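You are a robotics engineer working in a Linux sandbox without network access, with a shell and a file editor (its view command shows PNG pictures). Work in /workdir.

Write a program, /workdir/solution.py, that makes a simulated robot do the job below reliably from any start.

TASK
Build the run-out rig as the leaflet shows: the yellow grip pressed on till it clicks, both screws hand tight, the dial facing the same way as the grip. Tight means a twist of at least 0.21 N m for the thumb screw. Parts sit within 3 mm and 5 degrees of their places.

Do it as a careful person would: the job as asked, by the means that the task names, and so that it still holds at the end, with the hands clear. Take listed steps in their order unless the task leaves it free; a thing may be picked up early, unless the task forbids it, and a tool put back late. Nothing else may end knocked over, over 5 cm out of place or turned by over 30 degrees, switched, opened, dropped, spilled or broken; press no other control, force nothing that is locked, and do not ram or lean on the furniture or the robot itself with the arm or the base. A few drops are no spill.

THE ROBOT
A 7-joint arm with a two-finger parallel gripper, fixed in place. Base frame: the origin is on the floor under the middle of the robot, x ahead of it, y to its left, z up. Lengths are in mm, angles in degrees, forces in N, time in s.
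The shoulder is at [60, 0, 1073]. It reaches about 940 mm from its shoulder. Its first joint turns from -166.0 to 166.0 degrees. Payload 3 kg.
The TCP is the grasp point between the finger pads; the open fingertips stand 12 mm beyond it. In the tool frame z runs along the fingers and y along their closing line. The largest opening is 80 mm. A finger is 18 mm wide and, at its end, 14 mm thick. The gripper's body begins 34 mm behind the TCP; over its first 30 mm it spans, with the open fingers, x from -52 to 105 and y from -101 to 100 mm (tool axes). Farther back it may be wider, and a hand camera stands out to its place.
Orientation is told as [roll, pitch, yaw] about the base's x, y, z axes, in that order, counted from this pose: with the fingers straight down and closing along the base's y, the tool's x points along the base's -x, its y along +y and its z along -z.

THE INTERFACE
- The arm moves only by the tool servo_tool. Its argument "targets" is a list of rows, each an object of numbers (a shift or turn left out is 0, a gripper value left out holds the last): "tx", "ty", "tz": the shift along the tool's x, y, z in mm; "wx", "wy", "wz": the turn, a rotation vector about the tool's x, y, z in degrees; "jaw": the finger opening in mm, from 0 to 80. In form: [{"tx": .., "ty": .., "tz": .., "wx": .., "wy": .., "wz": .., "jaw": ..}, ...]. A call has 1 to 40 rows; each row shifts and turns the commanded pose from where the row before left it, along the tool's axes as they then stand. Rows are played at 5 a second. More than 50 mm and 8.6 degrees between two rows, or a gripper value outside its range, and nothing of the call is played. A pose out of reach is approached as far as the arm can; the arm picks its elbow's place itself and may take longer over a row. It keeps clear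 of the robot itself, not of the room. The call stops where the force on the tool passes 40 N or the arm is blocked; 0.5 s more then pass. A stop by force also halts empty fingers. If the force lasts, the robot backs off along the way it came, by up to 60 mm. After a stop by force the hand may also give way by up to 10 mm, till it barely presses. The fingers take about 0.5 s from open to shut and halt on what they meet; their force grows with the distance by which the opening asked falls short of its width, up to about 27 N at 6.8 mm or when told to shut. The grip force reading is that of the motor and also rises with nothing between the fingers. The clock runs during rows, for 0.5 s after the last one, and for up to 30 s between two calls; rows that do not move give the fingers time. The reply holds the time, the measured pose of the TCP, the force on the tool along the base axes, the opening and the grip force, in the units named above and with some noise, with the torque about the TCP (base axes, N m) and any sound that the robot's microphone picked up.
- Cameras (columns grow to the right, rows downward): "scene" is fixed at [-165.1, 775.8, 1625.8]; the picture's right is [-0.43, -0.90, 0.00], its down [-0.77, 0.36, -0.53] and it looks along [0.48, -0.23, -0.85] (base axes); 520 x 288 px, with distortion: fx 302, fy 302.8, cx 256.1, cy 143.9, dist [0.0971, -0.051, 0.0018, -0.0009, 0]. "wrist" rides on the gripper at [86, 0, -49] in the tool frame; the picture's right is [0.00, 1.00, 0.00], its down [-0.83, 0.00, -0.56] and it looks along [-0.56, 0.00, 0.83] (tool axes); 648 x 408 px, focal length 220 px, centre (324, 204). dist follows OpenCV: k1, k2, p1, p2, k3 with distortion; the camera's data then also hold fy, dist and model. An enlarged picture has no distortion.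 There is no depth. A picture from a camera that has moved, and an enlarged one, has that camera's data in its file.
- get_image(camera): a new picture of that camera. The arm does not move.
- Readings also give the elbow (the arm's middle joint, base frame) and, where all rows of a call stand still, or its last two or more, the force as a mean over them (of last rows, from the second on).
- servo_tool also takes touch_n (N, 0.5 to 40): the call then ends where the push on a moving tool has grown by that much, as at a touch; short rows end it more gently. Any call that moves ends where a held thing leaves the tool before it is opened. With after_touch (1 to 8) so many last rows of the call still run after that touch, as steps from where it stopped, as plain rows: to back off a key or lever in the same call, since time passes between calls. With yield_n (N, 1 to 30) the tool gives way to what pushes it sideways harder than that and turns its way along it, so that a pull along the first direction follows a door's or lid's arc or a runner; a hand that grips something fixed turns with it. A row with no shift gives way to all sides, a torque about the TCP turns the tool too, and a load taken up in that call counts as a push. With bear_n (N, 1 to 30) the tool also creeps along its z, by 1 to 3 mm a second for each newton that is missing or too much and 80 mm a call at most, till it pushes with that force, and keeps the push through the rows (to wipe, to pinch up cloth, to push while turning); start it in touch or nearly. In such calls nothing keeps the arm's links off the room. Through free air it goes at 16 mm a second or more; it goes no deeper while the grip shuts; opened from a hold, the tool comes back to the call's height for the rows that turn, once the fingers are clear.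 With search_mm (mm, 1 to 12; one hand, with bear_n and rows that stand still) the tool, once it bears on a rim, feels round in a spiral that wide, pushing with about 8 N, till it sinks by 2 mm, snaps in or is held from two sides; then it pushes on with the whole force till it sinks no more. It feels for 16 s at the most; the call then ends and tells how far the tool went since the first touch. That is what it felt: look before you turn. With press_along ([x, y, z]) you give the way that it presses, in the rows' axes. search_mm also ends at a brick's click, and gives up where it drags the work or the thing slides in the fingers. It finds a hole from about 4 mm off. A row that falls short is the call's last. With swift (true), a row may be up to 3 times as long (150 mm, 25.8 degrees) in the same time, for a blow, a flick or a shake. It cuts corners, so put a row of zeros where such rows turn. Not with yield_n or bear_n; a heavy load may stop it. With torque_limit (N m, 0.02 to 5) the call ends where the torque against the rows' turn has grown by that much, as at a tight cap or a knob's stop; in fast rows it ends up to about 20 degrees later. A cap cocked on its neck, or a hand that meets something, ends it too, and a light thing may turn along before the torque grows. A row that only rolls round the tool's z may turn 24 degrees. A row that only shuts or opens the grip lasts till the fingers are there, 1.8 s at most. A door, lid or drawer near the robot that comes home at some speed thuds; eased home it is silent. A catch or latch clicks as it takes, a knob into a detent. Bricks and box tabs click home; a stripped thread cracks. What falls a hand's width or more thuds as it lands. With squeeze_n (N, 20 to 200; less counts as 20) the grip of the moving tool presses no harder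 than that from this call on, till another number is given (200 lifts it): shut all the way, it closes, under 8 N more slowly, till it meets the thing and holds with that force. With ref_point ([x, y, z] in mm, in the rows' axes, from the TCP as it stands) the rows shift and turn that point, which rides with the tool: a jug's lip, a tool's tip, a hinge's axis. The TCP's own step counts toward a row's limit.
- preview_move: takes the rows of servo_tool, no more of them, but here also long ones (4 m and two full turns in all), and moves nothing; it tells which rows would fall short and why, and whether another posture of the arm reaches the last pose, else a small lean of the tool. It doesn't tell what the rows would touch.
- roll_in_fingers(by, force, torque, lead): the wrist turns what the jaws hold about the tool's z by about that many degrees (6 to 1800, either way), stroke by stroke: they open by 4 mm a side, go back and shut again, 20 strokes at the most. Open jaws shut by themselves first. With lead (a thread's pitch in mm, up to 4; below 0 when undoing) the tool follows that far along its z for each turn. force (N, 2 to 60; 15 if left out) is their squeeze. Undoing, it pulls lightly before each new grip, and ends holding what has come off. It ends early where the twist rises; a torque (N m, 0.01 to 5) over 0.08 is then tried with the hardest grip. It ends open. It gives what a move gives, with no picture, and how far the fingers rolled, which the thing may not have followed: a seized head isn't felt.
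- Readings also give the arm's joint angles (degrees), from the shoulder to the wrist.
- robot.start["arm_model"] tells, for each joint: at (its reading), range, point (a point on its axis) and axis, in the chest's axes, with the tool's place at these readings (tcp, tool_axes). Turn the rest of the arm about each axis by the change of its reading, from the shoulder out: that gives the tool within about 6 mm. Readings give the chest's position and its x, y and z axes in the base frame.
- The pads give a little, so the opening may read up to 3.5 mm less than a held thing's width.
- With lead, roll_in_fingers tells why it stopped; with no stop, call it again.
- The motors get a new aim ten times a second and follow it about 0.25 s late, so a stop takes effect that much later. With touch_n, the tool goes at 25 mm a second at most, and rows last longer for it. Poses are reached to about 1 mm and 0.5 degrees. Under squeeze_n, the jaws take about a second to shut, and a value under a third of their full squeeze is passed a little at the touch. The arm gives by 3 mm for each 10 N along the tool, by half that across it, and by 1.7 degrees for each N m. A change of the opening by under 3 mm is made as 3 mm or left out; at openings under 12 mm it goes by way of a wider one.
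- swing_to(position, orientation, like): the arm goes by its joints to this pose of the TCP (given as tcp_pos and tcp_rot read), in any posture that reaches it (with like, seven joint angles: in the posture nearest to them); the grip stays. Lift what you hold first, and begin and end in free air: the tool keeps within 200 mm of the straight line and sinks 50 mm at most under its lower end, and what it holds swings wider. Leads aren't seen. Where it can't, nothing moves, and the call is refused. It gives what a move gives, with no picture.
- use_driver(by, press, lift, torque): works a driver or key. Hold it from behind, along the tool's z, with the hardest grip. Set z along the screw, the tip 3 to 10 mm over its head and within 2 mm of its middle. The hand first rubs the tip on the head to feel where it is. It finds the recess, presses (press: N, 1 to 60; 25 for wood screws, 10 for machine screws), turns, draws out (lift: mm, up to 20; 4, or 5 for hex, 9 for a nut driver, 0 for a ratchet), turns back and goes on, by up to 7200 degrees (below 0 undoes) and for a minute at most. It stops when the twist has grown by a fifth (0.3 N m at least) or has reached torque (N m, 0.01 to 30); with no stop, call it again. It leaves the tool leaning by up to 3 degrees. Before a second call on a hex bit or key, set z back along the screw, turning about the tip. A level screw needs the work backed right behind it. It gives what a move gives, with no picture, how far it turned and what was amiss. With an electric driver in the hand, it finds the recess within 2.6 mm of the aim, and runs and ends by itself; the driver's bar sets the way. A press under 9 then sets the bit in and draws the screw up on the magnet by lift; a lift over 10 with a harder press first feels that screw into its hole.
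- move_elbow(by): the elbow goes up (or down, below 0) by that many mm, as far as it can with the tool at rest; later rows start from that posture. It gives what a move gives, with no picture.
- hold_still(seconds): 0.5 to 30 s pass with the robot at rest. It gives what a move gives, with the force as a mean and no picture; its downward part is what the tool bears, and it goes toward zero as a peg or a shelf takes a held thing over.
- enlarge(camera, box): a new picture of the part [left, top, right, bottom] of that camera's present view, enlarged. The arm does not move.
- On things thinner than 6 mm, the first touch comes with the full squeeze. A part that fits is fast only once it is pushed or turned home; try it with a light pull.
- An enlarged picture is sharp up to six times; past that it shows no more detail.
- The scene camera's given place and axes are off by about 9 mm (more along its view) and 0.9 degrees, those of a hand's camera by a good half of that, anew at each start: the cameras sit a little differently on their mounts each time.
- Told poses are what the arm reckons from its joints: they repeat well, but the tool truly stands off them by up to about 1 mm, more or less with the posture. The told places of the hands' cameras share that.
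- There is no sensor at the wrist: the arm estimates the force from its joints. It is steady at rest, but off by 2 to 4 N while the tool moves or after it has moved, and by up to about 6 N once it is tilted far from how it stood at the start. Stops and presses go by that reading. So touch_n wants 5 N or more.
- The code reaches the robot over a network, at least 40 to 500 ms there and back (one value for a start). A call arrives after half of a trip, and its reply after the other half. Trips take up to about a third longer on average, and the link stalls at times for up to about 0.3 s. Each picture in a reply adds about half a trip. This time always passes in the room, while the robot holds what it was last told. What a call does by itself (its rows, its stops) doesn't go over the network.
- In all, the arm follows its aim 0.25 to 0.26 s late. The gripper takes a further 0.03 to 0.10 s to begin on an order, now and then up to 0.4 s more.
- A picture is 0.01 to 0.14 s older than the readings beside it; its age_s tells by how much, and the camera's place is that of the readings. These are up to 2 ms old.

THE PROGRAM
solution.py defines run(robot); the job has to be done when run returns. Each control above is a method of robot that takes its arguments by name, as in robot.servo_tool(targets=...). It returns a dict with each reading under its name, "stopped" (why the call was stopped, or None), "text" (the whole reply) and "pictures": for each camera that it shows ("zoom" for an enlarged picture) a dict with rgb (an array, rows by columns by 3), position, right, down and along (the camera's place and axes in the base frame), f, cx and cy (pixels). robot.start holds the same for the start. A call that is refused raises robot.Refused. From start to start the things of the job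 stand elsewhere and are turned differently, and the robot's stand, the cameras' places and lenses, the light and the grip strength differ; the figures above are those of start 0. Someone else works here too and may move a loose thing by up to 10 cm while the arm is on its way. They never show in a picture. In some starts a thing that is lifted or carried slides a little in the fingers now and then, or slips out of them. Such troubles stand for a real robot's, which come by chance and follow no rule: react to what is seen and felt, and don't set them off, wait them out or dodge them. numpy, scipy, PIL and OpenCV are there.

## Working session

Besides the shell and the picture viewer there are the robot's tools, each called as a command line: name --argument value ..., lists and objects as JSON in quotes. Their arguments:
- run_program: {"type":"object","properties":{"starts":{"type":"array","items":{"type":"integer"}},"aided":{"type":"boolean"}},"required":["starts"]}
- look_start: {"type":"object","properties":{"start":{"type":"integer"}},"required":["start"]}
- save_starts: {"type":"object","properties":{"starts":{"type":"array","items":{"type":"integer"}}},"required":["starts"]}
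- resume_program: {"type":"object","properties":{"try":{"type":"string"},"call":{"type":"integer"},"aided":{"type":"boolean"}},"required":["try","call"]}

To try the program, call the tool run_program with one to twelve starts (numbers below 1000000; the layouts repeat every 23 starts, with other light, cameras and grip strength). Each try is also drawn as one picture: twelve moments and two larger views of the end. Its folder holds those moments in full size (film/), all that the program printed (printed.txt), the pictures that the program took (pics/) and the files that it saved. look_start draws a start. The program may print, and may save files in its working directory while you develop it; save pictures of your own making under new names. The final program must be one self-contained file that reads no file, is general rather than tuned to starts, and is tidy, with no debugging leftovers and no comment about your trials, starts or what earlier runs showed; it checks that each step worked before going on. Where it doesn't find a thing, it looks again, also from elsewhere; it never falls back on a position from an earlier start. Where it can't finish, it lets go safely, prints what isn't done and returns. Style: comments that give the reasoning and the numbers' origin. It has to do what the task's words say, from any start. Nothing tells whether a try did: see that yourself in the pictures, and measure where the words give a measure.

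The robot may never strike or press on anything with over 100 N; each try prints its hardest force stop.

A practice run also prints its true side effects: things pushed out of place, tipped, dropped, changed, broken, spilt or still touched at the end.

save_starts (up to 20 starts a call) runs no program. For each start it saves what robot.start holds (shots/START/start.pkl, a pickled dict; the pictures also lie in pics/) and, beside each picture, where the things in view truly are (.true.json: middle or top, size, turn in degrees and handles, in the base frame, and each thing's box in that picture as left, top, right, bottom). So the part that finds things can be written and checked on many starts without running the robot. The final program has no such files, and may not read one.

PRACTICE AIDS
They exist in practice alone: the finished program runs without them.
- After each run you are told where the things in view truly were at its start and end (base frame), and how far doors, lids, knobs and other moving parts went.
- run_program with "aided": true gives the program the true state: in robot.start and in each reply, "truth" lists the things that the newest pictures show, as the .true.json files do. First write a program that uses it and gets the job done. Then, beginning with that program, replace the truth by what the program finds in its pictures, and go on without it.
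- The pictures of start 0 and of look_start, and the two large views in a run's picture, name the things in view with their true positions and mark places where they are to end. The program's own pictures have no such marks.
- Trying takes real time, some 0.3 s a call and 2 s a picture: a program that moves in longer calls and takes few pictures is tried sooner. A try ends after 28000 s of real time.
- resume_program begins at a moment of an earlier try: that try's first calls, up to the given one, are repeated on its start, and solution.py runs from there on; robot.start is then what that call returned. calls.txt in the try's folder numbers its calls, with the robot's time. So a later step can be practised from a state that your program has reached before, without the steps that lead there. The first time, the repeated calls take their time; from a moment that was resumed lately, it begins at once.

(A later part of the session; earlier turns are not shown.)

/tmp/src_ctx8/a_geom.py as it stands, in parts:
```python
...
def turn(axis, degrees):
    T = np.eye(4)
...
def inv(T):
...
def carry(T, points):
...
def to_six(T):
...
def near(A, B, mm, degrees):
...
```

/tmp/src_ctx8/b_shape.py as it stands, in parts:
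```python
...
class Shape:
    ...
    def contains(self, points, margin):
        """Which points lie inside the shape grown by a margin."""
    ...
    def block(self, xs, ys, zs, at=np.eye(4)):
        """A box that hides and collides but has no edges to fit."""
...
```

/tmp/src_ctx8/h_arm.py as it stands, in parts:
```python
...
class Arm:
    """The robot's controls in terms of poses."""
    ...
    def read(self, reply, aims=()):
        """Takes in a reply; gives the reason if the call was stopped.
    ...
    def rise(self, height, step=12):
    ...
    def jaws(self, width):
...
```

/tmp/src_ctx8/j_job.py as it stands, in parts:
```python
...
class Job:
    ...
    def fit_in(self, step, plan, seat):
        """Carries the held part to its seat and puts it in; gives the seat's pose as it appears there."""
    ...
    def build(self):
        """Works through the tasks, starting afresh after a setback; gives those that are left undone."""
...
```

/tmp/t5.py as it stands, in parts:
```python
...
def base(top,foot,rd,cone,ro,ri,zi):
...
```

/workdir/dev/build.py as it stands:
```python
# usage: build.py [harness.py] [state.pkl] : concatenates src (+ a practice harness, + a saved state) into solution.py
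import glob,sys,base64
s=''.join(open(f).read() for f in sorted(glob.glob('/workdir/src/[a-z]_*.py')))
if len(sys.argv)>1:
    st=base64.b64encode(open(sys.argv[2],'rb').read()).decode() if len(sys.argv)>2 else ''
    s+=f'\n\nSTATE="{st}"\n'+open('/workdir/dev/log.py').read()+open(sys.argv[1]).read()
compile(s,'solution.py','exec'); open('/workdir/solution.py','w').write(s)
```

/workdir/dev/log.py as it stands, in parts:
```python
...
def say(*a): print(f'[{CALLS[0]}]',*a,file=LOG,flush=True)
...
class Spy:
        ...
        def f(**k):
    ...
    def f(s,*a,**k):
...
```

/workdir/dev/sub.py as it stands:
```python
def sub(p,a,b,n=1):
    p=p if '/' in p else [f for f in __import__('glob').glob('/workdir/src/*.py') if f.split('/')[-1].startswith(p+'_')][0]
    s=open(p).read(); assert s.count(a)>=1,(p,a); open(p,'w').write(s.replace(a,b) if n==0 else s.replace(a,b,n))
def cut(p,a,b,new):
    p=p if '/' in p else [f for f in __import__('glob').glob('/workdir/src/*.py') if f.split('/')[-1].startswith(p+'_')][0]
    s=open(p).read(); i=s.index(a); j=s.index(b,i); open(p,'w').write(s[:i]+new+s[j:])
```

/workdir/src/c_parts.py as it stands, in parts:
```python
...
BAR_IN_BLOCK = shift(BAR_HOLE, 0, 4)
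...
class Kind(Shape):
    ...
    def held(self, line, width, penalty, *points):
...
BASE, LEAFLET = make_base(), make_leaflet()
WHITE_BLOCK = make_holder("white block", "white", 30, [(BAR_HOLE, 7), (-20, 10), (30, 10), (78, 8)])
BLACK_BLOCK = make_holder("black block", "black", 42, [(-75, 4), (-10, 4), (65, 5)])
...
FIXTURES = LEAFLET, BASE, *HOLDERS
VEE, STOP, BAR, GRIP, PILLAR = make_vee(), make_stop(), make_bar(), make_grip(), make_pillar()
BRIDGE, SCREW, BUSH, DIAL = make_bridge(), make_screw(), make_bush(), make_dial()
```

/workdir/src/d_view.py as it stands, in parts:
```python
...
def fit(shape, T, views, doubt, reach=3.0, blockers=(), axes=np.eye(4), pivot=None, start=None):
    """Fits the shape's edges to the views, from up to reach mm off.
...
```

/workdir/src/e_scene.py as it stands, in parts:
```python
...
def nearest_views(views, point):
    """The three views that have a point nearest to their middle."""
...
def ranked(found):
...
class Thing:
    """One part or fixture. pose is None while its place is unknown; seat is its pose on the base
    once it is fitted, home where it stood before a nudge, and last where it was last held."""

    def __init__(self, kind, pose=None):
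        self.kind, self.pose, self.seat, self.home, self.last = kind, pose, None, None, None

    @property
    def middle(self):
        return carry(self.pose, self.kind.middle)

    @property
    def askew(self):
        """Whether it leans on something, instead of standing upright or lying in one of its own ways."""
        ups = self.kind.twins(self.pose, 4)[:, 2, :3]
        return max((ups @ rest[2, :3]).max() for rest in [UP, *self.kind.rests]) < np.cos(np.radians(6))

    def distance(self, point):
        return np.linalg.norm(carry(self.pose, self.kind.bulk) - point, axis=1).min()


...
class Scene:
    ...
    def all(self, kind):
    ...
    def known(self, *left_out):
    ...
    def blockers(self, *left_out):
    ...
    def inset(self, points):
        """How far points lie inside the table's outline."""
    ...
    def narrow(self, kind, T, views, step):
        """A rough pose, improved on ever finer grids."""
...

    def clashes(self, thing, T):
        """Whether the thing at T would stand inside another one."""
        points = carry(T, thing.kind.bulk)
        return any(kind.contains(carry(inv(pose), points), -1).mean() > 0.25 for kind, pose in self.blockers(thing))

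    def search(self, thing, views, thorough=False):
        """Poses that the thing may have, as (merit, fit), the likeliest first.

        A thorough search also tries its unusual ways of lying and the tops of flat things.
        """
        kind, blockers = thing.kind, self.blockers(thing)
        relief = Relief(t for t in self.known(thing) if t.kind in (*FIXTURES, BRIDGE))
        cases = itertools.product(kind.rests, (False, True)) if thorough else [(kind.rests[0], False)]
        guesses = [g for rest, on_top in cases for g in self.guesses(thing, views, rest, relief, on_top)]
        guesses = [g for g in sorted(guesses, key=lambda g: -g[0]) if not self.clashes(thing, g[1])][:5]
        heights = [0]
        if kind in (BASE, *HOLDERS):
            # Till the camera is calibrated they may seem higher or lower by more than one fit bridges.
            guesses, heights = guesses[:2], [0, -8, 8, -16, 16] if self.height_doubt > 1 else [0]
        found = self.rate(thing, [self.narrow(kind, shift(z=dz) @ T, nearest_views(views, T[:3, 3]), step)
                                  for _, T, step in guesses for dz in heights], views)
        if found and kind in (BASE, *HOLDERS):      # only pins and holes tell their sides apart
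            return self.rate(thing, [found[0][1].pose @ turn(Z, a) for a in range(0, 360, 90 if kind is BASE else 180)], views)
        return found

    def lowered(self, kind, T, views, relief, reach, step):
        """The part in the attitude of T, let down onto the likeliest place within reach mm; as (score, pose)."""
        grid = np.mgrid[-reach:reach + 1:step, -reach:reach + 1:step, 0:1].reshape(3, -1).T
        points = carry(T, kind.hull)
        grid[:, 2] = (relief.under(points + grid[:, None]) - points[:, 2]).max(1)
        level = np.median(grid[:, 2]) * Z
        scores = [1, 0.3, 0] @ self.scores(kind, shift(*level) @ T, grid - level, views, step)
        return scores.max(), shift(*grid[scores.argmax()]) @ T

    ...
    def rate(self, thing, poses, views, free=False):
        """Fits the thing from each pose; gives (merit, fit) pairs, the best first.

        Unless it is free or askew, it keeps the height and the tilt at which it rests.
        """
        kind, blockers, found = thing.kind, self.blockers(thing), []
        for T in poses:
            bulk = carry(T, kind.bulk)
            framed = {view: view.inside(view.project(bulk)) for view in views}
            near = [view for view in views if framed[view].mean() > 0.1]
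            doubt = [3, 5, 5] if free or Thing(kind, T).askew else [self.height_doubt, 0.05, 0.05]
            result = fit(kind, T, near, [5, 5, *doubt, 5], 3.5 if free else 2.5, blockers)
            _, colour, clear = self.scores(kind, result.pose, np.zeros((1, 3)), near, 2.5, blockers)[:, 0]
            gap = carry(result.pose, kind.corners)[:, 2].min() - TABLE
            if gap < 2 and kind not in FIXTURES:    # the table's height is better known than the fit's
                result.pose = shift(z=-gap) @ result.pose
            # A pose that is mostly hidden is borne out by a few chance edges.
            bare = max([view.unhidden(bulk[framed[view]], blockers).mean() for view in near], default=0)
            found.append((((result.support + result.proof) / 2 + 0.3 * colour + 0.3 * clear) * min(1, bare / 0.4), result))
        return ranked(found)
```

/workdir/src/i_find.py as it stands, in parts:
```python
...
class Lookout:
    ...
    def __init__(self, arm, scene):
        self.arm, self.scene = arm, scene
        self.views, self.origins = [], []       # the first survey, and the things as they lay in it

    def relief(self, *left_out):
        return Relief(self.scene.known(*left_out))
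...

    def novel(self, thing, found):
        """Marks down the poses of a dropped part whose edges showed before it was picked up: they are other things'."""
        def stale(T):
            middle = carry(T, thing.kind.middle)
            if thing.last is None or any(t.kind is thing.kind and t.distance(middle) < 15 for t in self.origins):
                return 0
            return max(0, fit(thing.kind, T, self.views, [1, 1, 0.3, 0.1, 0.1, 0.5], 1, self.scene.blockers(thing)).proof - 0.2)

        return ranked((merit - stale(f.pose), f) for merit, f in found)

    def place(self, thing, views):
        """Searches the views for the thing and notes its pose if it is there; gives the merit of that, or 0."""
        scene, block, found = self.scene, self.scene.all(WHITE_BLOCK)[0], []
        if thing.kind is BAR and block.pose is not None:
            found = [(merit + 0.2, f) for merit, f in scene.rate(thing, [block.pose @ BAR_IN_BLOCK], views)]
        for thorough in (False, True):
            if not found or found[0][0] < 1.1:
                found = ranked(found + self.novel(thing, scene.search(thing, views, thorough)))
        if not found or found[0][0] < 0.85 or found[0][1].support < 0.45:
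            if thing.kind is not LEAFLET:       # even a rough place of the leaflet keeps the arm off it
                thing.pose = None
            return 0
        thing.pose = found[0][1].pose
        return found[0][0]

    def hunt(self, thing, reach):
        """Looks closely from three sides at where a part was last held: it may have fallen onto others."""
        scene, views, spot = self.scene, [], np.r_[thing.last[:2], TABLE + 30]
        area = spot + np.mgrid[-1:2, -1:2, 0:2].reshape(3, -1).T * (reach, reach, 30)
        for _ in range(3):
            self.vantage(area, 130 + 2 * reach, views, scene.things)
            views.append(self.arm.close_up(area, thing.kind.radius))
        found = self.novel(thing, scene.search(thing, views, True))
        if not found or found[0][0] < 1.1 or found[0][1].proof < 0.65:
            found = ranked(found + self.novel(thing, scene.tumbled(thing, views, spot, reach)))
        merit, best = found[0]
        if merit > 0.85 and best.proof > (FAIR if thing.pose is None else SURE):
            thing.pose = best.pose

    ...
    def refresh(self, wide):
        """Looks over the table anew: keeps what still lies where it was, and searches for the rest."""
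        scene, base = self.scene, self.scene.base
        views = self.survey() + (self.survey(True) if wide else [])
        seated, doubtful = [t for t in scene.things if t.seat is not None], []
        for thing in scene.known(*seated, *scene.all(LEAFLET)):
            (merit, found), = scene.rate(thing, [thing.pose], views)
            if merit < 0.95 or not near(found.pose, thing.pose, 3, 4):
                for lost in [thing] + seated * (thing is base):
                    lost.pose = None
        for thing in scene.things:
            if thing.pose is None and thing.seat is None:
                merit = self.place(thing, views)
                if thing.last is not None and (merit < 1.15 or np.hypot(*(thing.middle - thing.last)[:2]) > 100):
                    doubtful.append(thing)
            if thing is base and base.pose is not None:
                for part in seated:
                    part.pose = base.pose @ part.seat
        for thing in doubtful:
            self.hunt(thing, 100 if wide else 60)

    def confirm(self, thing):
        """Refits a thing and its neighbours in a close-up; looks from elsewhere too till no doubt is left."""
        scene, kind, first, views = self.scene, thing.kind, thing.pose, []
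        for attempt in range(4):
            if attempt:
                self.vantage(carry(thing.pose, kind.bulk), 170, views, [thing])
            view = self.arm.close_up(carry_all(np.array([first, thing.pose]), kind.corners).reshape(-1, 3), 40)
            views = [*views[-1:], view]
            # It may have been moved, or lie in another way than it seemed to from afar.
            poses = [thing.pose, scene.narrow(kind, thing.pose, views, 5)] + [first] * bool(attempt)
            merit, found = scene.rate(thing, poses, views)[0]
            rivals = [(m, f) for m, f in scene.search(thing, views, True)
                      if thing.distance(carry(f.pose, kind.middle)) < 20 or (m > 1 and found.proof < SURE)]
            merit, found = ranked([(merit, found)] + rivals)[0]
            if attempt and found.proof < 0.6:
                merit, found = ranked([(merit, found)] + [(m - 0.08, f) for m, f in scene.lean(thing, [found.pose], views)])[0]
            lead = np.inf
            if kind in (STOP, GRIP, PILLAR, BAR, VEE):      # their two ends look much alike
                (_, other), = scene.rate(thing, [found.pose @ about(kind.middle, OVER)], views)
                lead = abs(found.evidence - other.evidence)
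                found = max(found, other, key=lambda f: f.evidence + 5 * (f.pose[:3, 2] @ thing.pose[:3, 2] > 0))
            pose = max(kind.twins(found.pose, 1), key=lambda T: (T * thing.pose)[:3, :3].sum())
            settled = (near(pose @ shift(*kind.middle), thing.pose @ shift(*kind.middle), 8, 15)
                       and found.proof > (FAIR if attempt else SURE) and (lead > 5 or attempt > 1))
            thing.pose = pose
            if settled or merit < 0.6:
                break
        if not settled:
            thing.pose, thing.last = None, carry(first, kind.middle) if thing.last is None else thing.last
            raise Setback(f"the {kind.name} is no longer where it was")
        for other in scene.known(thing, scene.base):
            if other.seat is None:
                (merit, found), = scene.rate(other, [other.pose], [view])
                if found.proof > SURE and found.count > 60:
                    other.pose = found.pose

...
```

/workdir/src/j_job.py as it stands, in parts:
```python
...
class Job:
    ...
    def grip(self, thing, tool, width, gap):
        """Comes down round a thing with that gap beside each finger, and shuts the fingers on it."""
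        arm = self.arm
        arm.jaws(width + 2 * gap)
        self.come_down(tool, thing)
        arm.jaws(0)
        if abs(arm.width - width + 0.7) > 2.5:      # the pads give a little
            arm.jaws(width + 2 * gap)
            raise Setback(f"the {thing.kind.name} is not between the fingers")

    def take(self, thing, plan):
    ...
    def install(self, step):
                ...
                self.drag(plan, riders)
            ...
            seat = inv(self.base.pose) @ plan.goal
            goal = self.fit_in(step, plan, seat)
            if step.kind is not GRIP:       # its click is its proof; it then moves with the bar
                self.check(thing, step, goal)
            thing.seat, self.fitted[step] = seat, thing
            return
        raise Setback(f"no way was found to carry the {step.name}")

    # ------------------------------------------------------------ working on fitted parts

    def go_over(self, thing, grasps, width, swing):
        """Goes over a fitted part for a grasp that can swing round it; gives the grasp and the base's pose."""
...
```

```bash
cd /workdir; python3 - <<'E'
exec(open('dev/sub.py').read())
cut('e','''        heights = [0]
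''','        found = self.rate(thing, [self.narrow','''        heights = [0]
        if kind in FIXTURES:    # till the camera is calibrated, they seem higher or lower by more than one fit bridges
            guesses, heights = guesses[:3], [0, -8, 8, -16, 16] if self.height_doubt > 1 else [0]
''')
sub('e','''    """One part or fixture. pose is None while its place is unknown; seat is its pose on the base
    once it is fitted, home where it stood before a nudge, and last where it was last held."""

    def __init__(self, kind, pose=None):
        self.kind, self.pose, self.seat, self.home, self.last = kind, pose, None, None, None
''','''    """One part or fixture.

    pose is None while its place is unknown; seat is its pose on the base once it is fitted, home
    where it stood before a nudge, last where it was last held, and decoys where it only seemed to be.
    """

    def __init__(self, kind, pose=None):
        self.kind, self.pose, self.seat, self.home, self.last, self.decoys = kind, pose, None, None, None, []

    def lose(self):
        """Forgets a pose that has proved wrong."""
        self.decoys.append(self.middle)
        self.pose, self.last = None, self.middle if self.last is None else self.last
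''')
cut('e','    def clashes','    def search','''    def impossible(self, thing, T):
        """Whether the thing at T would be off the table, or inside another one."""
        points = carry(T, thing.kind.bulk)
        return self.inset(points.mean(0)) < 1 or any(kind.contains(carry(inv(pose), points), -1).mean() > 0.25
                                                     for kind, pose in self.blockers(thing))

''')
sub('e','if not self.clashes(thing, g[1])][:5]','if not self.impossible(thing, g[1])][:5]')
sub('e','''            found.append((((result.support + result.proof) / 2 + 0.3 * colour + 0.3 * clear) * min(1, bare / 0.4), result))
''','''            merit = ((result.support + result.proof) / 2 + 0.3 * colour + 0.3 * clear) * min(1, bare / 0.4)
            found.append((merit - 0.5 * (kind not in FIXTURES and self.impossible(thing, result.pose)), result))
''')
sub('e','''    def lowered(self''','''    def follow(self, thing, T, views):
        """The thing's best (merit, fit) at T or within 20 mm of it."""
        return self.rate(thing, [T, self.narrow(thing.kind, T, nearest_views(views, T[:3, 3]), 5)], views)[0]

    def lowered(self''')
cut('i','    def novel','    def hunt','''    def novel(self, thing, found):
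        """Marks down the poses of a lost part that have misled before, and those whose edges showed
        before it was picked up: these are other things'."""
        def doubt(T):
            middle = carry(T, thing.kind.middle)
            misled = 0.12 * sum(np.linalg.norm(middle - decoy) < 20 for decoy in thing.decoys)
            if thing.last is None or any(t.kind is thing.kind and t.distance(middle) < 15 for t in self.origins):
                return misled
            earlier = fit(thing.kind, T, self.views, [1, 1, 0.3, 0.1, 0.1, 0.5], 1, self.scene.blockers(thing))
            return misled + max(0, earlier.proof - 0.2)

        return ranked((merit - doubt(f.pose), f) for merit, f in found)

    def in_block(self, thing, views):
        """For the bar, how well it fits in its place in the white block, with a bonus since that is likely."""
        (block,) = self.scene.all(WHITE_BLOCK)
        if thing.kind is not BAR or block.pose is None:
            return []
        merit, found = self.scene.rate(thing, [block.pose @ BAR_IN_BLOCK], views)[0]
        return self.novel(thing, [(merit + 0.2, found)])

    def place(self, thing, views):
        """Searches the views for the thing and notes its pose if it is there; gives the merit of that, or 0."""
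        found = self.in_block(thing, views)
        for thorough in (False, True):
            if not found or found[0][0] < 1.1:
                found = ranked(found + self.novel(thing, self.scene.search(thing, views, thorough)))
        if not found or found[0][0] < 0.85 or found[0][1].support < 0.45:
            if thing.kind is not LEAFLET:       # even a rough place of the leaflet keeps the arm off it
                thing.pose = None
            return 0
        thing.pose = found[0][1].pose
        return found[0][0]

''')
sub('i','''        found = self.novel(thing, scene.search(thing, views, True))
        if not found or found[0][0] < 1.1 or''','''        found = ranked(self.in_block(thing, views) + self.novel(thing, scene.search(thing, views, True)))
        if not found or found[0][0] < 1.1 or''')
cut('i','        seated, doubtful = [t','        for thing in doubtful','''        seated, doubtful = [t for t in scene.things if t.seat is not None], []
        self.rig = self.rig if base.pose is None else base.pose
        for thing in scene.known(*seated, *scene.all(LEAFLET)):
            merit, found = scene.follow(thing, thing.pose, views)
            if merit < 0.95 or not near(found.pose, thing.pose, 3, 4):
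                for lost in [thing] + seated * (thing is base):
                    lost.pose = None
        for thing in scene.things:
            if thing.pose is None and thing.seat is None:
                merit = self.place(thing, views)
                if thing.last is not None and (merit < 1.15 or np.hypot(*(thing.middle - thing.last)[:2]) > 100):
                    doubtful.append(thing)
            if thing is base and base.pose is not None and seated:
                # The parts on it hide the pins that tell its sides apart, but it won't have been turned far.
                base.pose = max((base.pose @ turn(Z, a) for a in range(0, 360, 90)), key=lambda T: T[:3, 0] @ self.rig[:3, 0])
                for part in seated:
                    part.pose = base.pose @ part.seat
''')
sub('i','''        self.views, self.origins = [], []       # the first survey, and the things as they lay in it
''','''        self.views, self.origins = [], []       # the first survey, and the things as they lay in it
        self.rig = None                         # the base's last known pose
''')
sub('i','''            poses = [thing.pose, scene.narrow(kind, thing.pose, views, 5)] + [first] * bool(attempt)
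            merit, found = scene.rate(thing, poses, views)[0]
''','''            merit, found = ranked([scene.follow(thing, thing.pose, views)] + scene.rate(thing, [first] * bool(attempt), views))[0]
''')
sub('i','''            thing.pose, thing.last = None, carry(first, kind.middle) if thing.last is None else thing.last
''','''            thing.pose = first
            thing.lose()
''')
sub('j','''        if abs(arm.width - width + 0.7) > 2.5:      # the pads give a little
            arm.jaws''','''        if abs(arm.width - width + 0.7) > 2.5:      # the pads give a little
            if arm.width < 2 and thing.seat is None:
                thing.lose()
            arm.jaws''')
sub('j','''            goal = self.fit_in(step, plan, seat)
''','''            try:
                goal = self.fit_in(step, plan, seat)
            except Setback:
                goal = plan.goal
                if self.arm.load or step.kind is GRIP or np.hypot(*(carry(goal, step.kind.middle) - thing.last)[:2]) > 10:
                    raise
                self.arm.rise(70)       # it has slipped out right over its seat, and may have fallen into it
                self.arm.jaws(80)
                thing.pose = goal
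''')
E
grep -n clashes src/*.py dev/*.py; python3 dev/build.py; OMP_NUM_THREADS=1 python3 dev/fx.py 027_start18 027_start19 029_start125 024_start13 029_start132
```

```text
027_start18 7 leafl 1.36 e7 z16 a1 | base 1.13 e6 z11 a1 | white 1.15 e4 z-2 a1 | black 1.16 e8 z0 a1 15s
027_start19 -5 leafl 1.09 e9 z15 a0 | base 1.15 e6 z-6 a0 | white 1.13 e7 z-10 a0 | black 1.23 e7 z-10 a0 16s
029_start125 9 leafl 1.25 e10 z11 a0 | base 1.24 e7 z8 a0 | white 1.23 e7 z16 a0 | black 1.27 e8 z-0 a0 16s
024_start13 13 leafl 1.29 e9 z12 a0 | base 1.08 e11 z10 a0 | white 1.21 e9 z13 a0 | black 1.20 e10 z15 a0 20s
029_start132 -10 leafl 1.37 e11 z-9 a0 | base 1.08 e9 z-11 a0 | white 1.19 e9 z-10 a0 | black 1.26 e10 z-12 a0 22s
```

```bash
cd /workdir; cat > dev/h9.py <<'E'
# take_stock only, checked against the truth (run aided)
SKIP+=['fitting','checking','laying','tightening','turning','making']
NAMES={'rig base':BASE,'vee block':VEE,'end stop':STOP,'test bar':BAR,'bridge pillar':PILLAR,'gauge bridge':BRIDGE,'brass bush':BUSH,'dial gauge':DIAL,'turning grip':GRIP,'thumb screw':SCREW,'dial block':BLACK_BLOCK,'pillar block':WHITE_BLOCK,'leaflet':LEAFLET}
ALL={}
_pic=Arm.picture
def pic(s,box):
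    v=_pic(s,box)
    for t in TRUTH:
        if isinstance(t,dict) and t['name'] in NAMES: ALL[t['name'],tuple(t['centre'])]=t
    return v
Arm.picture=pic
def run(robot):
    job=Job(robot); job.build(); out=[]; ms=[]
    for t in robot.start['truth']:
        if isinstance(t,dict) and t['name'] in NAMES: ALL[t['name'],tuple(t['centre'])]=t
    for th in job.scene.things:
        if th.pose is None: out.append(th.kind.name+' NONE'); continue
        e=min([np.linalg.norm((th.middle-t['centre'])[:2]) for t in ALL.values() if NAMES[t['name']] is th.kind],default=-1)
        m=job.scene.rate(th,[th.pose],job.look.views)[0][0]; ms.append(m)
        if e>(12 if th.kind in (LEAFLET,DIAL,SCREW) else 3.5) or e<0 or m<1.05: out.append(f'{th.kind.name} e{e:.0f} m{m:.2f}')
    say('RESULT',f'mean {np.mean(ms):.2f}',to_six(job.arm.mount_fix),job.scene.tones,*out)
E
python3 dev/build.py dev/h9.py
```

```text
(no output)
```

run_program --starts '[200,201,202,203,204,205,207,208,209,210,211,212]' --aided true

```text
start 200: the program ran to its end; ended at 68 s after 27 calls; force stops 0; side effects: none; picture: runs/030_start200/film.png
truly, at the start (base frame, mm): rig base middle [595.0, 58.0, 754.0], turned -6.0 degrees; vee block middle [529.0, 257.0, 756.0], turned 3.0 degrees; vee block middle [819.0, 114.0, 756.0], turned 7.0 degrees; end stop middle [728.0, 144.0, 759.0], turned 47.0 degrees; test bar middle [703.0, 423.0, 818.0], turned -82.0 degrees; bridge pillar middle [635.0, 335.0, 769.0], turned 158.0 degrees; bridge pillar middle [806.0, 411.0, 769.0], turned 102.0 degrees; gauge bridge middle [772.0, 36.0, 746.0], turned -15.0 degrees; brass bush middle [815.0, 32.0, 763.0], turned -129.0 degrees; dial gauge middle [474.0, -125.0, 750.0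], turned 78.0 degrees; turning grip middle [547.0, 426.0, 749.0], turned 73.0 degrees; thumb screw middle [820.0, -115.0, 749.0], turned 1.0 degrees; thumb screw middle [641.0, -305.0, 749.0], turned 100.0 degrees; pillar block middle [713.0, 348.0, 755.0], turned -82.0 degrees
truly, at the end (base frame, mm): rig base middle [595.0, 58.0, 754.0], turned -6.0 degrees; vee block middle [529.0, 257.0, 756.0], turned 3.0 degrees; vee block middle [819.0, 114.0, 756.0], turned 7.0 degrees; end stop middle [728.0, 144.0, 759.0], turned 47.0 degrees; test bar middle [703.0, 423.0, 818.0], turned -82.0 degrees; bridge pillar middle [635.0, 335.0, 769.0], turned 158.0 degrees; bridge pillar middle [806.0, 411.0, 769.0], turned 102.0 degrees; gauge bridge middle [772.0, 36.0, 746.0], turned -15.0 degrees; brass bush middle [815.0, 32.0, 763.0], turned -129.0 degrees; dial gauge middle [474.0, -125.0, 750.0], turned 78.0 degrees; turning grip middle [547.0, 426.0, 749.0], turned 73.0 degrees; thumb screw middle [820.0, -115.0, 749.0], turned 1.0 degrees; thumb screw middle [641.0, -305.0, 749.0], turned 100.0 degrees; leaflet middle [971.0, 90.0, 873.0], turned -87.0 degrees; pillar block middle [713.0, 348.0, 755.0], turned -82.0 degrees; dial block middle [670.0, -187.0, 761.0], turned -111.0 degrees

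start 201: the program ran to its end; ended at 71 s after 27 calls; force stops 0; side effects: none; picture: runs/030_start201/film.png
truly, at the start (base frame, mm): rig base middle [586.0, 21.0, 754.0], turned -62.0 degrees; vee block middle [529.0, 414.0, 756.0], turned -40.0 degrees; vee block middle [624.0, 375.0, 756.0], turned -155.0 degrees; end stop middle [594.0, 200.0, 759.0], turned 154.0 degrees; test bar middle [697.0, 412.0, 818.0], turned -88.0 degrees; bridge pillar middle [662.0, 151.0, 769.0], turned -80.0 degrees; bridge pillar middle [424.0, 262.0, 769.0], turned 61.0 degrees; gauge bridge middle [502.0, -168.0, 746.0], turned -42.0 degrees; brass bush middle [759.0, -101.0, 751.0], turned 173.0 degrees; dial gauge middle [541.0, -303.0, 750.0], turned -148.0 degrees; turning grip middle [606.0, 308.0, 749.0], turned -149.0 degrees; thumb screw middle [804.0, -1.0, 749.0], turned -12.0 degrees; thumb screw middle [448.0, 25.0, 749.0], turned 22.0 degrees; dial block middle [687.0, -215.0, 761.0], turned -90.0 degrees
truly, at the end (base frame, mm): rig base middle [586.0, 21.0, 754.0], turned -62.0 degrees; vee block middle [529.0, 414.0, 756.0], turned -40.0 degrees; vee block middle [624.0, 375.0, 756.0], turned -155.0 degrees; end stop middle [594.0, 200.0, 759.0], turned 154.0 degrees; test bar middle [697.0, 412.0, 818.0], turned -88.0 degrees; bridge pillar middle [662.0, 151.0, 769.0], turned -80.0 degrees; bridge pillar middle [424.0, 262.0, 769.0], turned 61.0 degrees; gauge bridge middle [502.0, -168.0, 746.0], turned -42.0 degrees; brass bush middle [759.0, -101.0, 751.0], turned 173.0 degrees; dial gauge middle [541.0, -303.0, 750.0], turned -148.0 degrees; turning grip middle [606.0, 308.0, 749.0], turned -149.0 degrees; thumb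 screw middle [804.0, -1.0, 749.0], turned -12.0 degrees; thumb screw middle [448.0, 25.0, 749.0], turned 22.0 degrees; leaflet middle [949.0, 80.0, 873.0], turned -92.0 degrees; pillar block middle [700.0, 337.0, 755.0], turned -88.0 degrees; dial block middle [687.0, -215.0, 761.0], turned -90.0 degrees

start 202: the program ran to its end; ended at 81 s after 29 calls; force stops 0; side effects: none; picture: runs/030_start202/film.png
truly, at the start (base frame, mm): rig base middle [257.0, 450.0, 754.0], turned 136.0 degrees; vee block middle [497.0, 582.0, 756.0], turned -46.0 degrees; vee block middle [117.0, 705.0, 756.0], turned -38.0 degrees; end stop middle [118.0, 619.0, 759.0], turned 114.0 degrees; test bar middle [169.0, 838.0, 818.0], turned -51.0 degrees; bridge pillar middle [203.0, 633.0, 769.0], turned -139.0 degrees; bridge pillar middle [281.0, 607.0, 769.0], turned -180.0 degrees; gauge bridge middle [397.0, 270.0, 746.0], turned -22.0 degrees; brass bush middle [-11.0, 738.0, 751.0], turned 88.0 degrees; dial gauge middle [789.0, 256.0, 750.0], turned 5.0 degrees; turning grip middle [477.0, 491.0, 749.0], turned -156.0 degrees; thumb screw middle [453.0, 636.0, 749.0], turned 41.0 degrees; thumb screw middle [699.0, 406.0, 749.0], turned 17.0 degrees; dial block middle [617.0, 348.0, 761.0], turned -48.0 degrees
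truly, at the end (base frame, mm): rig base middle [257.0, 450.0, 754.0], turned 136.0 degrees; vee block middle [497.0, 582.0, 756.0], turned -46.0 degrees; vee block middle [117.0, 705.0, 756.0], turned -38.0 degrees; end stop middle [118.0, 619.0, 759.0], turned 114.0 degrees; test bar middle [169.0, 838.0, 818.0], turned -51.0 degrees; bridge pillar middle [203.0, 633.0, 769.0], turned -139.0 degrees; bridge pillar middle [281.0, 607.0, 769.0], turned -180.0 degrees; gauge bridge middle [397.0, 270.0, 746.0], turned -22.0 degrees; brass bush middle [-11.0, 738.0, 751.0], turned 88.0 degrees; dial gauge middle [789.0, 256.0, 750.0], turned 5.0 degrees; turning grip middle [477.0, 491.0, 749.0], turned -156.0 degrees; thumb screw middle [453.0, 636.0, 749.0], turned 41.0 degrees; thumb screw middle [699.0, 406.0, 749.0], turned 17.0 degrees; pillar block middle [217.0, 780.0, 755.0], turned -51.0 degrees

start 203: the program ran to its end; ended at 73 s after 28 calls; force stops 0; side effects: none; picture: runs/030_start203/film.png
truly, at the start (base frame, mm): rig base middle [812.0, 75.0, 754.0], turned 86.0 degrees; vee block middle [673.0, 209.0, 756.0], turned -177.0 degrees; vee block middle [580.0, 159.0, 756.0], turned -41.0 degrees; end stop middle [646.0, 260.0, 759.0], turned 83.0 degrees; test bar middle [788.0, 424.0, 818.0], turned -90.0 degrees; bridge pillar middle [602.0, 304.0, 769.0], turned 153.0 degrees; bridge pillar middle [873.0, 358.0, 769.0], turned -19.0 degrees; gauge bridge middle [576.0, -255.0, 746.0], turned -123.0 degrees; brass bush middle [789.0, -55.0, 751.0], turned -83.0 degrees; dial gauge middle [652.0, -64.0, 750.0], turned -43.0 degrees; turning grip middle [554.0, 55.0, 749.0], turned -134.0 degrees; thumb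 screw middle [705.0, -199.0, 749.0], turned 62.0 degrees; thumb screw middle [606.0, 44.0, 749.0], turned 103.0 degrees; dial block middle [787.0, -215.0, 761.0], turned -90.0 degrees
truly, at the end (base frame, mm): rig base middle [812.0, 75.0, 754.0], turned 86.0 degrees; vee block middle [673.0, 209.0, 756.0], turned -177.0 degrees; vee block middle [580.0, 159.0, 756.0], turned -41.0 degrees; end stop middle [646.0, 260.0, 759.0], turned 83.0 degrees; test bar middle [788.0, 424.0, 818.0], turned -90.0 degrees; bridge pillar middle [602.0, 304.0, 769.0], turned 153.0 degrees; bridge pillar middle [873.0, 358.0, 769.0], turned -19.0 degrees; gauge bridge middle [576.0, -255.0, 746.0], turned -123.0 degrees; brass bush middle [789.0, -55.0, 751.0], turned -83.0 degrees; dial gauge middle [652.0, -64.0, 750.0], turned -43.0 degrees; turning grip middle [554.0, 55.0, 749.0], turned -134.0 degrees; thumb screw middle [705.0, -199.0, 749.0], turned 62.0 degrees; thumb screw middle [606.0, 44.0, 749.0], turned 103.0 degrees; dial block middle [787.0, -215.0, 761.0], turned -90.0 degrees; leaflet middle [1015.0, 143.0, 873.0], turned -91.0 degrees; pillar block middle [788.0, 349.0, 755.0], turned -90.0 degrees

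start 204: the program ran to its end; ended at 74 s after 27 calls; force stops 0; side effects: none; picture: runs/030_start204/film.png
truly, at the start (base frame, mm): rig base middle [596.0, 454.0, 754.0], turned 43.0 degrees; vee block middle [475.0, 323.0, 756.0], turned -159.0 degrees; vee block middle [436.0, 381.0, 756.0], turned -13.0 degrees; end stop middle [332.0, 649.0, 759.0], turned 133.0 degrees; test bar middle [372.0, 754.0, 818.0], turned -60.0 degrees; bridge pillar middle [298.0, 547.0, 769.0], turned -47.0 degrees; bridge pillar middle [243.0, 716.0, 769.0], turned 11.0 degrees; gauge bridge middle [584.0, 249.0, 746.0], turned 58.0 degrees; brass bush middle [269.0, 426.0, 751.0], turned -92.0 degrees; dial gauge middle [758.0, 398.0, 750.0], turned -154.0 degrees; turning grip middle [403.0, 470.0, 749.0], turned 14.0 degrees; thumb screw middle [721.0, 151.0, 749.0], turned -84.0 degrees; thumb screw middle [500.0, 570.0, 749.0], turned -177.0 degrees
truly, at the end (base frame, mm): rig base middle [596.0, 454.0, 754.0], turned 43.0 degrees; vee block middle [475.0, 323.0, 756.0], turned -159.0 degrees; vee block middle [436.0, 381.0, 756.0], turned -13.0 degrees; end stop middle [332.0, 649.0, 759.0], turned 133.0 degrees; test bar middle [372.0, 754.0, 818.0], turned -60.0 degrees; bridge pillar middle [298.0, 547.0, 769.0], turned -47.0 degrees; bridge pillar middle [243.0, 716.0, 769.0], turned 11.0 degrees; gauge bridge middle [584.0, 249.0, 746.0], turned 58.0 degrees; brass bush middle [269.0, 426.0, 751.0], turned -92.0 degrees; dial gauge middle [758.0, 398.0, 750.0], turned -154.0 degrees; turning grip middle [403.0, 470.0, 749.0], turned 14.0 degrees; thumb screw middle [721.0, 151.0, 749.0], turned -84.0 degrees; thumb screw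 middle [500.0, 570.0, 749.0], turned -177.0 degrees; dial block middle [744.0, 298.0, 761.0], turned -45.0 degrees; leaflet middle [752.0, 675.0, 873.0], turned -51.0 degrees

start 205: the program ran to its end; ended at 86 s after 29 calls; force stops 0; side effects: none; picture: runs/030_start205/film.png
truly, at the start (base frame, mm): rig base middle [491.0, 450.0, 754.0], turned -15.0 degrees; vee block middle [225.0, 728.0, 756.0], turned 139.0 degrees; vee block middle [278.0, 448.0, 756.0], turned -9.0 degrees; end stop middle [433.0, 720.0, 759.0], turned 175.0 degrees; test bar middle [330.0, 726.0, 818.0], turned -45.0 degrees; bridge pillar middle [319.0, 564.0, 769.0], turned -69.0 degrees; bridge pillar middle [216.0, 438.0, 769.0], turned 120.0 degrees; gauge bridge middle [677.0, 101.0, 746.0], turned 64.0 degrees; brass bush middle [582.0, 575.0, 751.0], turned -37.0 degrees; dial gauge middle [620.0, 438.0, 750.0], turned 58.0 degrees; turning grip middle [562.0, 653.0, 749.0], turned -62.0 degrees; thumb screw middle [539.0, 171.0, 749.0], turned -30.0 degrees; thumb screw middle [640.0, 535.0, 749.0], turned 79.0 degrees; dial block middle [744.0, 298.0, 761.0], turned -45.0 degrees
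truly, at the end (base frame, mm): rig base middle [491.0, 450.0, 754.0], turned -15.0 degrees; vee block middle [225.0, 728.0, 756.0], turned 139.0 degrees; vee block middle [278.0, 448.0, 756.0], turned -9.0 degrees; end stop middle [433.0, 720.0, 759.0], turned 175.0 degrees; test bar middle [330.0, 726.0, 818.0], turned -45.0 degrees; bridge pillar middle [319.0, 564.0, 769.0], turned -69.0 degrees; bridge pillar middle [216.0, 438.0, 769.0], turned 120.0 degrees; gauge bridge middle [677.0, 101.0, 746.0], turned 64.0 degrees; brass bush middle [582.0, 575.0, 751.0], turned -37.0 degrees; dial gauge middle [620.0, 438.0, 750.0], turned 58.0 degrees; turning grip middle [562.0, 653.0, 749.0], turned -62.0 degrees; thumb screw middle [539.0, 171.0, 749.0], turned -30.0 degrees; thumb screw middle [640.0, 535.0, 749.0], turned 79.0 degrees; pillar block middle [383.0, 673.0, 755.0], turned -45.0 degrees; leaflet middle [825.0, 565.0, 873.0], turned -46.0 degrees; dial block middle [744.0, 298.0, 761.0], turned -45.0 degrees

start 207: the program ran to its end; ended at 72 s after 28 calls; force stops 0; side effects: none; picture: runs/030_start207/film.png
truly, at the start (base frame, mm): rig base middle [479.0, 578.0, 754.0], turned 156.0 degrees; vee block middle [236.0, 809.0, 756.0], turned -143.0 degrees; vee block middle [299.0, 545.0, 756.0], turned -167.0 degrees; end stop middle [69.0, 725.0, 759.0], turned -34.0 degrees; test bar middle [286.0, 875.0, 818.0], turned -46.0 degrees; bridge pillar middle [135.0, 517.0, 769.0], turned -151.0 degrees; bridge pillar middle [285.0, 465.0, 769.0], turned 123.0 degrees; gauge bridge middle [552.0, 294.0, 746.0], turned 136.0 degrees; brass bush middle [307.0, 429.0, 751.0], turned -70.0 degrees; dial gauge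 middle [416.0, 367.0, 750.0], turned 80.0 degrees; turning grip middle [343.0, 688.0, 749.0], turned 160.0 degrees; thumb screw middle [677.0, 507.0, 749.0], turned 120.0 degrees; thumb screw middle [584.0, 387.0, 749.0], turned -63.0 degrees; dial block middle [638.0, 405.0, 761.0], turned -45.0 degrees
truly, at the end (base frame, mm): rig base middle [479.0, 578.0, 754.0], turned 156.0 degrees; vee block middle [236.0, 809.0, 756.0], turned -143.0 degrees; vee block middle [299.0, 545.0, 756.0], turned -167.0 degrees; end stop middle [69.0, 725.0, 759.0], turned -34.0 degrees; test bar middle [286.0, 875.0, 818.0], turned -46.0 degrees; bridge pillar middle [135.0, 517.0, 769.0], turned -151.0 degrees; bridge pillar middle [285.0, 465.0, 769.0], turned 123.0 degrees; gauge bridge middle [552.0, 294.0, 746.0], turned 136.0 degrees; brass bush middle [307.0, 429.0, 751.0], turned -70.0 degrees; dial gauge middle [416.0, 367.0, 750.0], turned 80.0 degrees; turning grip middle [343.0, 688.0, 749.0], turned 160.0 degrees; thumb screw middle [677.0, 507.0, 749.0], turned 120.0 degrees; thumb screw middle [584.0, 387.0, 749.0], turned -63.0 degrees; leaflet middle [584.0, 826.0, 873.0], turned -50.0 degrees; dial block middle [638.0, 405.0, 761.0], turned -45.0 degrees; pillar block middle [339.0, 822.0, 755.0], turned -46.0 degrees

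start 208: the program ran to its end; ended at 87 s after 29 calls; force stops 0; side effects: none; picture: runs/030_start208/film.png
truly, at the start (base frame, mm): rig base middle [486.0, 433.0, 754.0], turned 132.0 degrees; vee block middle [296.0, 386.0, 756.0], turned -30.0 degrees; vee block middle [223.0, 690.0, 756.0], turned 1.0 degrees; end stop middle [191.0, 441.0, 759.0], turned -95.0 degrees; test bar middle [187.0, 603.0, 818.0], turned -39.0 degrees; bridge pillar middle [349.0, 390.0, 769.0], turned -145.0 degrees; bridge pillar middle [541.0, 541.0, 769.0], turned 148.0 degrees; gauge bridge middle [450.0, 199.0, 746.0], turned -7.0 degrees; brass bush middle [304.0, 595.0, 751.0], turned 2.0 degrees; dial gauge middle [571.0, 278.0, 750.0], turned 68.0 degrees; turning grip middle [385.0, 637.0, 749.0], turned 20.0 degrees; thumb screw middle [378.0, 346.0, 749.0], turned -118.0 degrees; thumb screw middle [786.0, 290.0, 749.0], turned 81.0 degrees; dial block middle [673.0, 299.0, 761.0], turned -45.0 degrees
truly, at the end (base frame, mm): rig base middle [486.0, 433.0, 754.0], turned 132.0 degrees; vee block middle [296.0, 386.0, 756.0], turned -30.0 degrees; vee block middle [223.0, 690.0, 756.0], turned 1.0 degrees; end stop middle [191.0, 441.0, 759.0], turned -95.0 degrees; test bar middle [187.0, 603.0, 818.0], turned -39.0 degrees; bridge pillar middle [349.0, 390.0, 769.0], turned -145.0 degrees; bridge pillar middle [541.0, 541.0, 769.0], turned 148.0 degrees; gauge bridge middle [450.0, 199.0, 746.0], turned -7.0 degrees; brass bush middle [304.0, 595.0, 751.0], turned 2.0 degrees; dial gauge middle [571.0, 278.0, 750.0], turned 68.0 degrees; turning grip middle [385.0, 637.0, 749.0], turned 20.0 degrees; thumb screw middle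 [378.0, 346.0, 749.0], turned -118.0 degrees; thumb screw middle [786.0, 290.0, 749.0], turned 81.0 degrees; leaflet middle [621.0, 730.0, 873.0], turned -53.0 degrees; pillar block middle [245.0, 555.0, 755.0], turned -39.0 degrees; dial block middle [673.0, 299.0, 761.0], turned -45.0 degrees

start 209: the program ran to its end; ended at 80 s after 27 calls; force stops 0; side effects: none; picture: runs/030_start209/film.png
truly, at the start (base frame, mm): rig base middle [406.0, 513.0, 754.0], turned 131.0 degrees; vee block middle [102.0, 579.0, 756.0], turned 35.0 degrees; vee block middle [51.0, 545.0, 756.0], turned 4.0 degrees; end stop middle [144.0, 516.0, 759.0], turned 171.0 degrees; test bar middle [173.0, 684.0, 818.0], turned -35.0 degrees; bridge pillar middle [4.0, 519.0, 769.0], turned -152.0 degrees; bridge pillar middle [254.0, 452.0, 769.0], turned -102.0 degrees; gauge bridge middle [189.0, 370.0, 746.0], turned -56.0 degrees; brass bush middle [196.0, 803.0, 751.0], turned 73.0 degrees; dial gauge middle [424.0, 194.0, 750.0], turned 98.0 degrees; turning grip middle [336.0, 391.0, 749.0], turned -52.0 degrees; thumb screw middle [373.0, 664.0, 749.0], turned -96.0 degrees; thumb screw middle [466.0, 330.0, 749.0], turned -132.0 degrees; pillar block middle [234.0, 641.0, 755.0], turned -35.0 degrees
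truly, at the end (base frame, mm): rig base middle [406.0, 513.0, 754.0], turned 131.0 degrees; vee block middle [102.0, 579.0, 756.0], turned 35.0 degrees; vee block middle [51.0, 545.0, 756.0], turned 4.0 degrees; end stop middle [144.0, 516.0, 759.0], turned 171.0 degrees; test bar middle [173.0, 684.0, 818.0], turned -35.0 degrees; bridge pillar middle [4.0, 519.0, 769.0], turned -152.0 degrees; bridge pillar middle [254.0, 452.0, 769.0], turned -102.0 degrees; gauge bridge middle [189.0, 370.0, 746.0], turned -56.0 degrees; dial gauge middle [424.0, 194.0, 750.0], turned 98.0 degrees; turning grip middle [336.0, 391.0, 749.0], turned -52.0 degrees; thumb screw middle [373.0, 664.0, 749.0], turned -96.0 degrees; thumb screw middle [466.0, 330.0, 749.0], turned -132.0 degrees; leaflet middle [580.0, 707.0, 873.0], turned -47.0 degrees; pillar block middle [234.0, 641.0, 755.0], turned -35.0 degrees; dial block middle [567.0, 334.0, 761.0], turned -45.0 degrees

start 210: the program ran to its end; ended at 77 s after 28 calls; force stops 0; side effects: none; picture: runs/030_start210/film.png
truly, at the start (base frame, mm): rig base middle [474.0, 87.0, 754.0], turned 1.0 degrees; vee block middle [386.0, -58.0, 756.0], turned -37.0 degrees; vee block middle [323.0, 303.0, 756.0], turned 165.0 degrees; end stop middle [649.0, 322.0, 759.0], turned -169.0 degrees; test bar middle [566.0, 369.0, 818.0], turned -102.0 degrees; bridge pillar middle [404.0, 462.0, 769.0], turned -79.0 degrees; bridge pillar middle [464.0, 351.0, 769.0], turned 158.0 degrees; gauge bridge middle [390.0, -117.0, 746.0], turned -6.0 degrees; brass bush middle [419.0, 380.0, 751.0], turned -49.0 degrees; dial gauge middle [663.0, -232.0, 750.0], turned 69.0 degrees; turning grip middle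 [348.0, 96.0, 749.0], turned -168.0 degrees; thumb screw middle [606.0, 31.0, 749.0], turned 159.0 degrees; thumb screw middle [625.0, -280.0, 749.0], turned -127.0 degrees; pillar block middle [551.0, 295.0, 755.0], turned -102.0 degrees; leaflet middle [800.0, 97.0, 873.0], turned -95.0 degrees
truly, at the end (base frame, mm): rig base middle [474.0, 87.0, 754.0], turned 1.0 degrees; vee block middle [386.0, -58.0, 756.0], turned -37.0 degrees; vee block middle [323.0, 303.0, 756.0], turned 165.0 degrees; end stop middle [649.0, 322.0, 759.0], turned -169.0 degrees; test bar middle [566.0, 369.0, 818.0], turned -102.0 degrees; bridge pillar middle [404.0, 462.0, 769.0], turned -79.0 degrees; bridge pillar middle [464.0, 351.0, 769.0], turned 158.0 degrees; gauge bridge middle [390.0, -117.0, 746.0], turned -6.0 degrees; brass bush middle [419.0, 380.0, 751.0], turned -49.0 degrees; dial gauge middle [663.0, -232.0, 750.0], turned 69.0 degrees; turning grip middle [348.0, 96.0, 749.0], turned -168.0 degrees; thumb screw middle [606.0, 31.0, 749.0], turned 159.0 degrees; thumb screw middle [625.0, -280.0, 749.0], turned -127.0 degrees; dial block middle [536.0, -215.0, 761.0], turned -90.0 degrees; pillar block middle [551.0, 295.0, 755.0], turned -102.0 degrees; leaflet middle [800.0, 97.0, 873.0], turned -95.0 degrees

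start 211: the program ran to its end; ended at 80 s after 29 calls; force stops 0; side effects: none; picture: runs/030_start211/film.png
truly, at the start (base frame, mm): rig base middle [215.0, 526.0, 754.0], turned -146.0 degrees; vee block middle [359.0, 341.0, 756.0], turned -20.0 degrees; vee block middle [-149.0, 719.0, 756.0], turned -21.0 degrees; end stop middle [32.0, 599.0, 759.0], turned -123.0 degrees; test bar middle [47.0, 797.0, 818.0], turned -45.0 degrees; bridge pillar middle [216.0, 718.0, 769.0], turned -18.0 degrees; bridge pillar middle [18.0, 658.0, 769.0], turned 91.0 degrees; gauge bridge middle [69.0, 480.0, 746.0], turned 141.0 degrees; brass bush middle [349.0, 607.0, 751.0], turned -155.0 degrees; dial gauge middle [609.0, 404.0, 750.0], turned -54.0 degrees; turning grip middle [176.0, 770.0, 749.0], turned 58.0 degrees; thumb screw middle [230.0, 268.0, 749.0], turned -45.0 degrees; thumb screw middle [433.0, 469.0, 749.0], turned 15.0 degrees
truly, at the end (base frame, mm): rig base middle [215.0, 526.0, 754.0], turned -146.0 degrees; vee block middle [359.0, 341.0, 756.0], turned -20.0 degrees; vee block middle [-149.0, 719.0, 756.0], turned -21.0 degrees; end stop middle [32.0, 599.0, 759.0], turned -123.0 degrees; bridge pillar middle [216.0, 718.0, 769.0], turned -18.0 degrees; bridge pillar middle [18.0, 658.0, 769.0], turned 91.0 degrees; gauge bridge middle [69.0, 480.0, 746.0], turned 141.0 degrees; brass bush middle [349.0, 607.0, 751.0], turned -155.0 degrees; dial gauge middle [609.0, 404.0, 750.0], turned -54.0 degrees; turning grip middle [176.0, 770.0, 749.0], turned 58.0 degrees; thumb screw middle [230.0, 268.0, 749.0], turned -45.0 degrees; thumb screw middle [433.0, 469.0, 749.0], turned 15.0 degrees; pillar block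 middle [100.0, 744.0, 755.0], turned -45.0 degrees; dial block middle [434.0, 383.0, 761.0], turned -52.0 degrees; leaflet middle [406.0, 795.0, 873.0], turned -49.0 degrees

start 212: the program ran to its end; ended at 92 s after 28 calls; force stops 0; side effects: none; picture: runs/030_start212/film.png
truly, at the start (base frame, mm): rig base middle [500.0, 183.0, 754.0], turned 178.0 degrees; vee block middle [510.0, 384.0, 756.0], turned 168.0 degrees; vee block middle [572.0, 341.0, 756.0], turned 80.0 degrees; end stop middle [742.0, 254.0, 759.0], turned 128.0 degrees; test bar middle [723.0, 491.0, 818.0], turned -108.0 degrees; bridge pillar middle [592.0, 468.0, 769.0], turned -16.0 degrees; bridge pillar middle [489.0, 532.0, 769.0], turned -44.0 degrees; gauge bridge middle [450.0, -157.0, 746.0], turned -75.0 degrees; brass bush middle [372.0, 460.0, 751.0], turned 28.0 degrees; dial gauge middle [676.0, 148.0, 750.0], turned -66.0 degrees; turning grip middle [668.0, 233.0, 749.0], turned 168.0 degrees; thumb screw middle [473.0, 12.0, 749.0], turned 28.0 degrees; thumb screw middle [580.0, -279.0, 749.0], turned -97.0 degrees
truly, at the end (base frame, mm): rig base middle [500.0, 183.0, 754.0], turned 178.0 degrees; vee block middle [510.0, 384.0, 756.0], turned 168.0 degrees; vee block middle [572.0, 341.0, 756.0], turned 80.0 degrees; end stop middle [742.0, 254.0, 759.0], turned 128.0 degrees; test bar middle [723.0, 491.0, 818.0], turned -108.0 degrees; bridge pillar middle [592.0, 468.0, 769.0], turned -16.0 degrees; gauge bridge middle [450.0, -157.0, 746.0], turned -75.0 degrees; brass bush middle [372.0, 460.0, 751.0], turned 28.0 degrees; dial gauge middle [676.0, 148.0, 750.0], turned -66.0 degrees; turning grip middle [668.0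, 233.0, 749.0], turned 168.0 degrees; thumb screw middle [473.0, 12.0, 749.0], turned 28.0 degrees; thumb screw middle [580.0, -279.0, 749.0], turned -97.0 degrees; pillar block middle [700.0, 420.0, 755.0], turned -108.0 degrees
```

```bash
cd /workdir; for d in runs/030_*; do echo $(basename $d) $(grep -cE 'SETBACK|CRASH' $d/log.txt) $(grep RESULT $d/log.txt); done
```

```text
030_start200 0 [27] RESULT mean 1.29 [ 6.4 1.7 -5.1 -0. 0.6 -0.3] [ 4.7 0.2 -0.1]
030_start201 0 [27] RESULT mean 1.28 [-0.9 -4.8 -1.2 -0.2 0.8 -0.1] [ 4.7 0.2 -0. ] test bar e1 m1.05
030_start202 0 [29] RESULT mean 1.34 [ 6.6 2.9 0.3 -0.2 0.1 -0.1] [ 4.7 0.2 -0.1]
030_start203 0 [28] RESULT mean 1.33 [-3.7 -1. 11.1 -0.1 -0.5 0.4] [ 4.8 0.2 -0.1] test bar e1 m1.04
030_start204 0 [27] RESULT mean 1.34 [ 0.7 4.7 -7.1 -0.3 0.4 -0.2] [ 4.7 0.2 -0.1]
030_start205 0 [29] RESULT mean 1.34 [-0.3 -0.5 -9.4 -0.4 0.7 -0.3] [ 4.8 0.2 -0.1]
030_start207 0 [28] RESULT mean 1.36 [-0. 3.2 3.7 -0.2 -0.1 0.5] [ 4.9 0.2 -0.1]
030_start208 0 [29] RESULT mean 1.33 [ 0.3 -4.3 -3.7 -0.4 -0.2 0.2] [ 4.8 0.3 -0.2]
030_start209 0 [27] RESULT mean 1.32 [-0.7 4. 9.4 0.2 -0.2 -0.2] [ 4.7 0.2 -0.1]
030_start210 0 [28] RESULT mean 1.34 [ 0.5 -2.1 -13.1 0.1 0.1 0.3] [ 4.7 0.2 -0.1]
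030_start211 0 [29] RESULT mean 1.34 [-3.2 1.9 3.6 -0.1 -0.2 -0.2] [ 4.8 0.2 -0. ]
030_start212 0 [28] RESULT mean 1.32 [-4.7 3.9 -1.4 0.6 0.1 -0.3] [ 4.9 0.2 -0.1]
```

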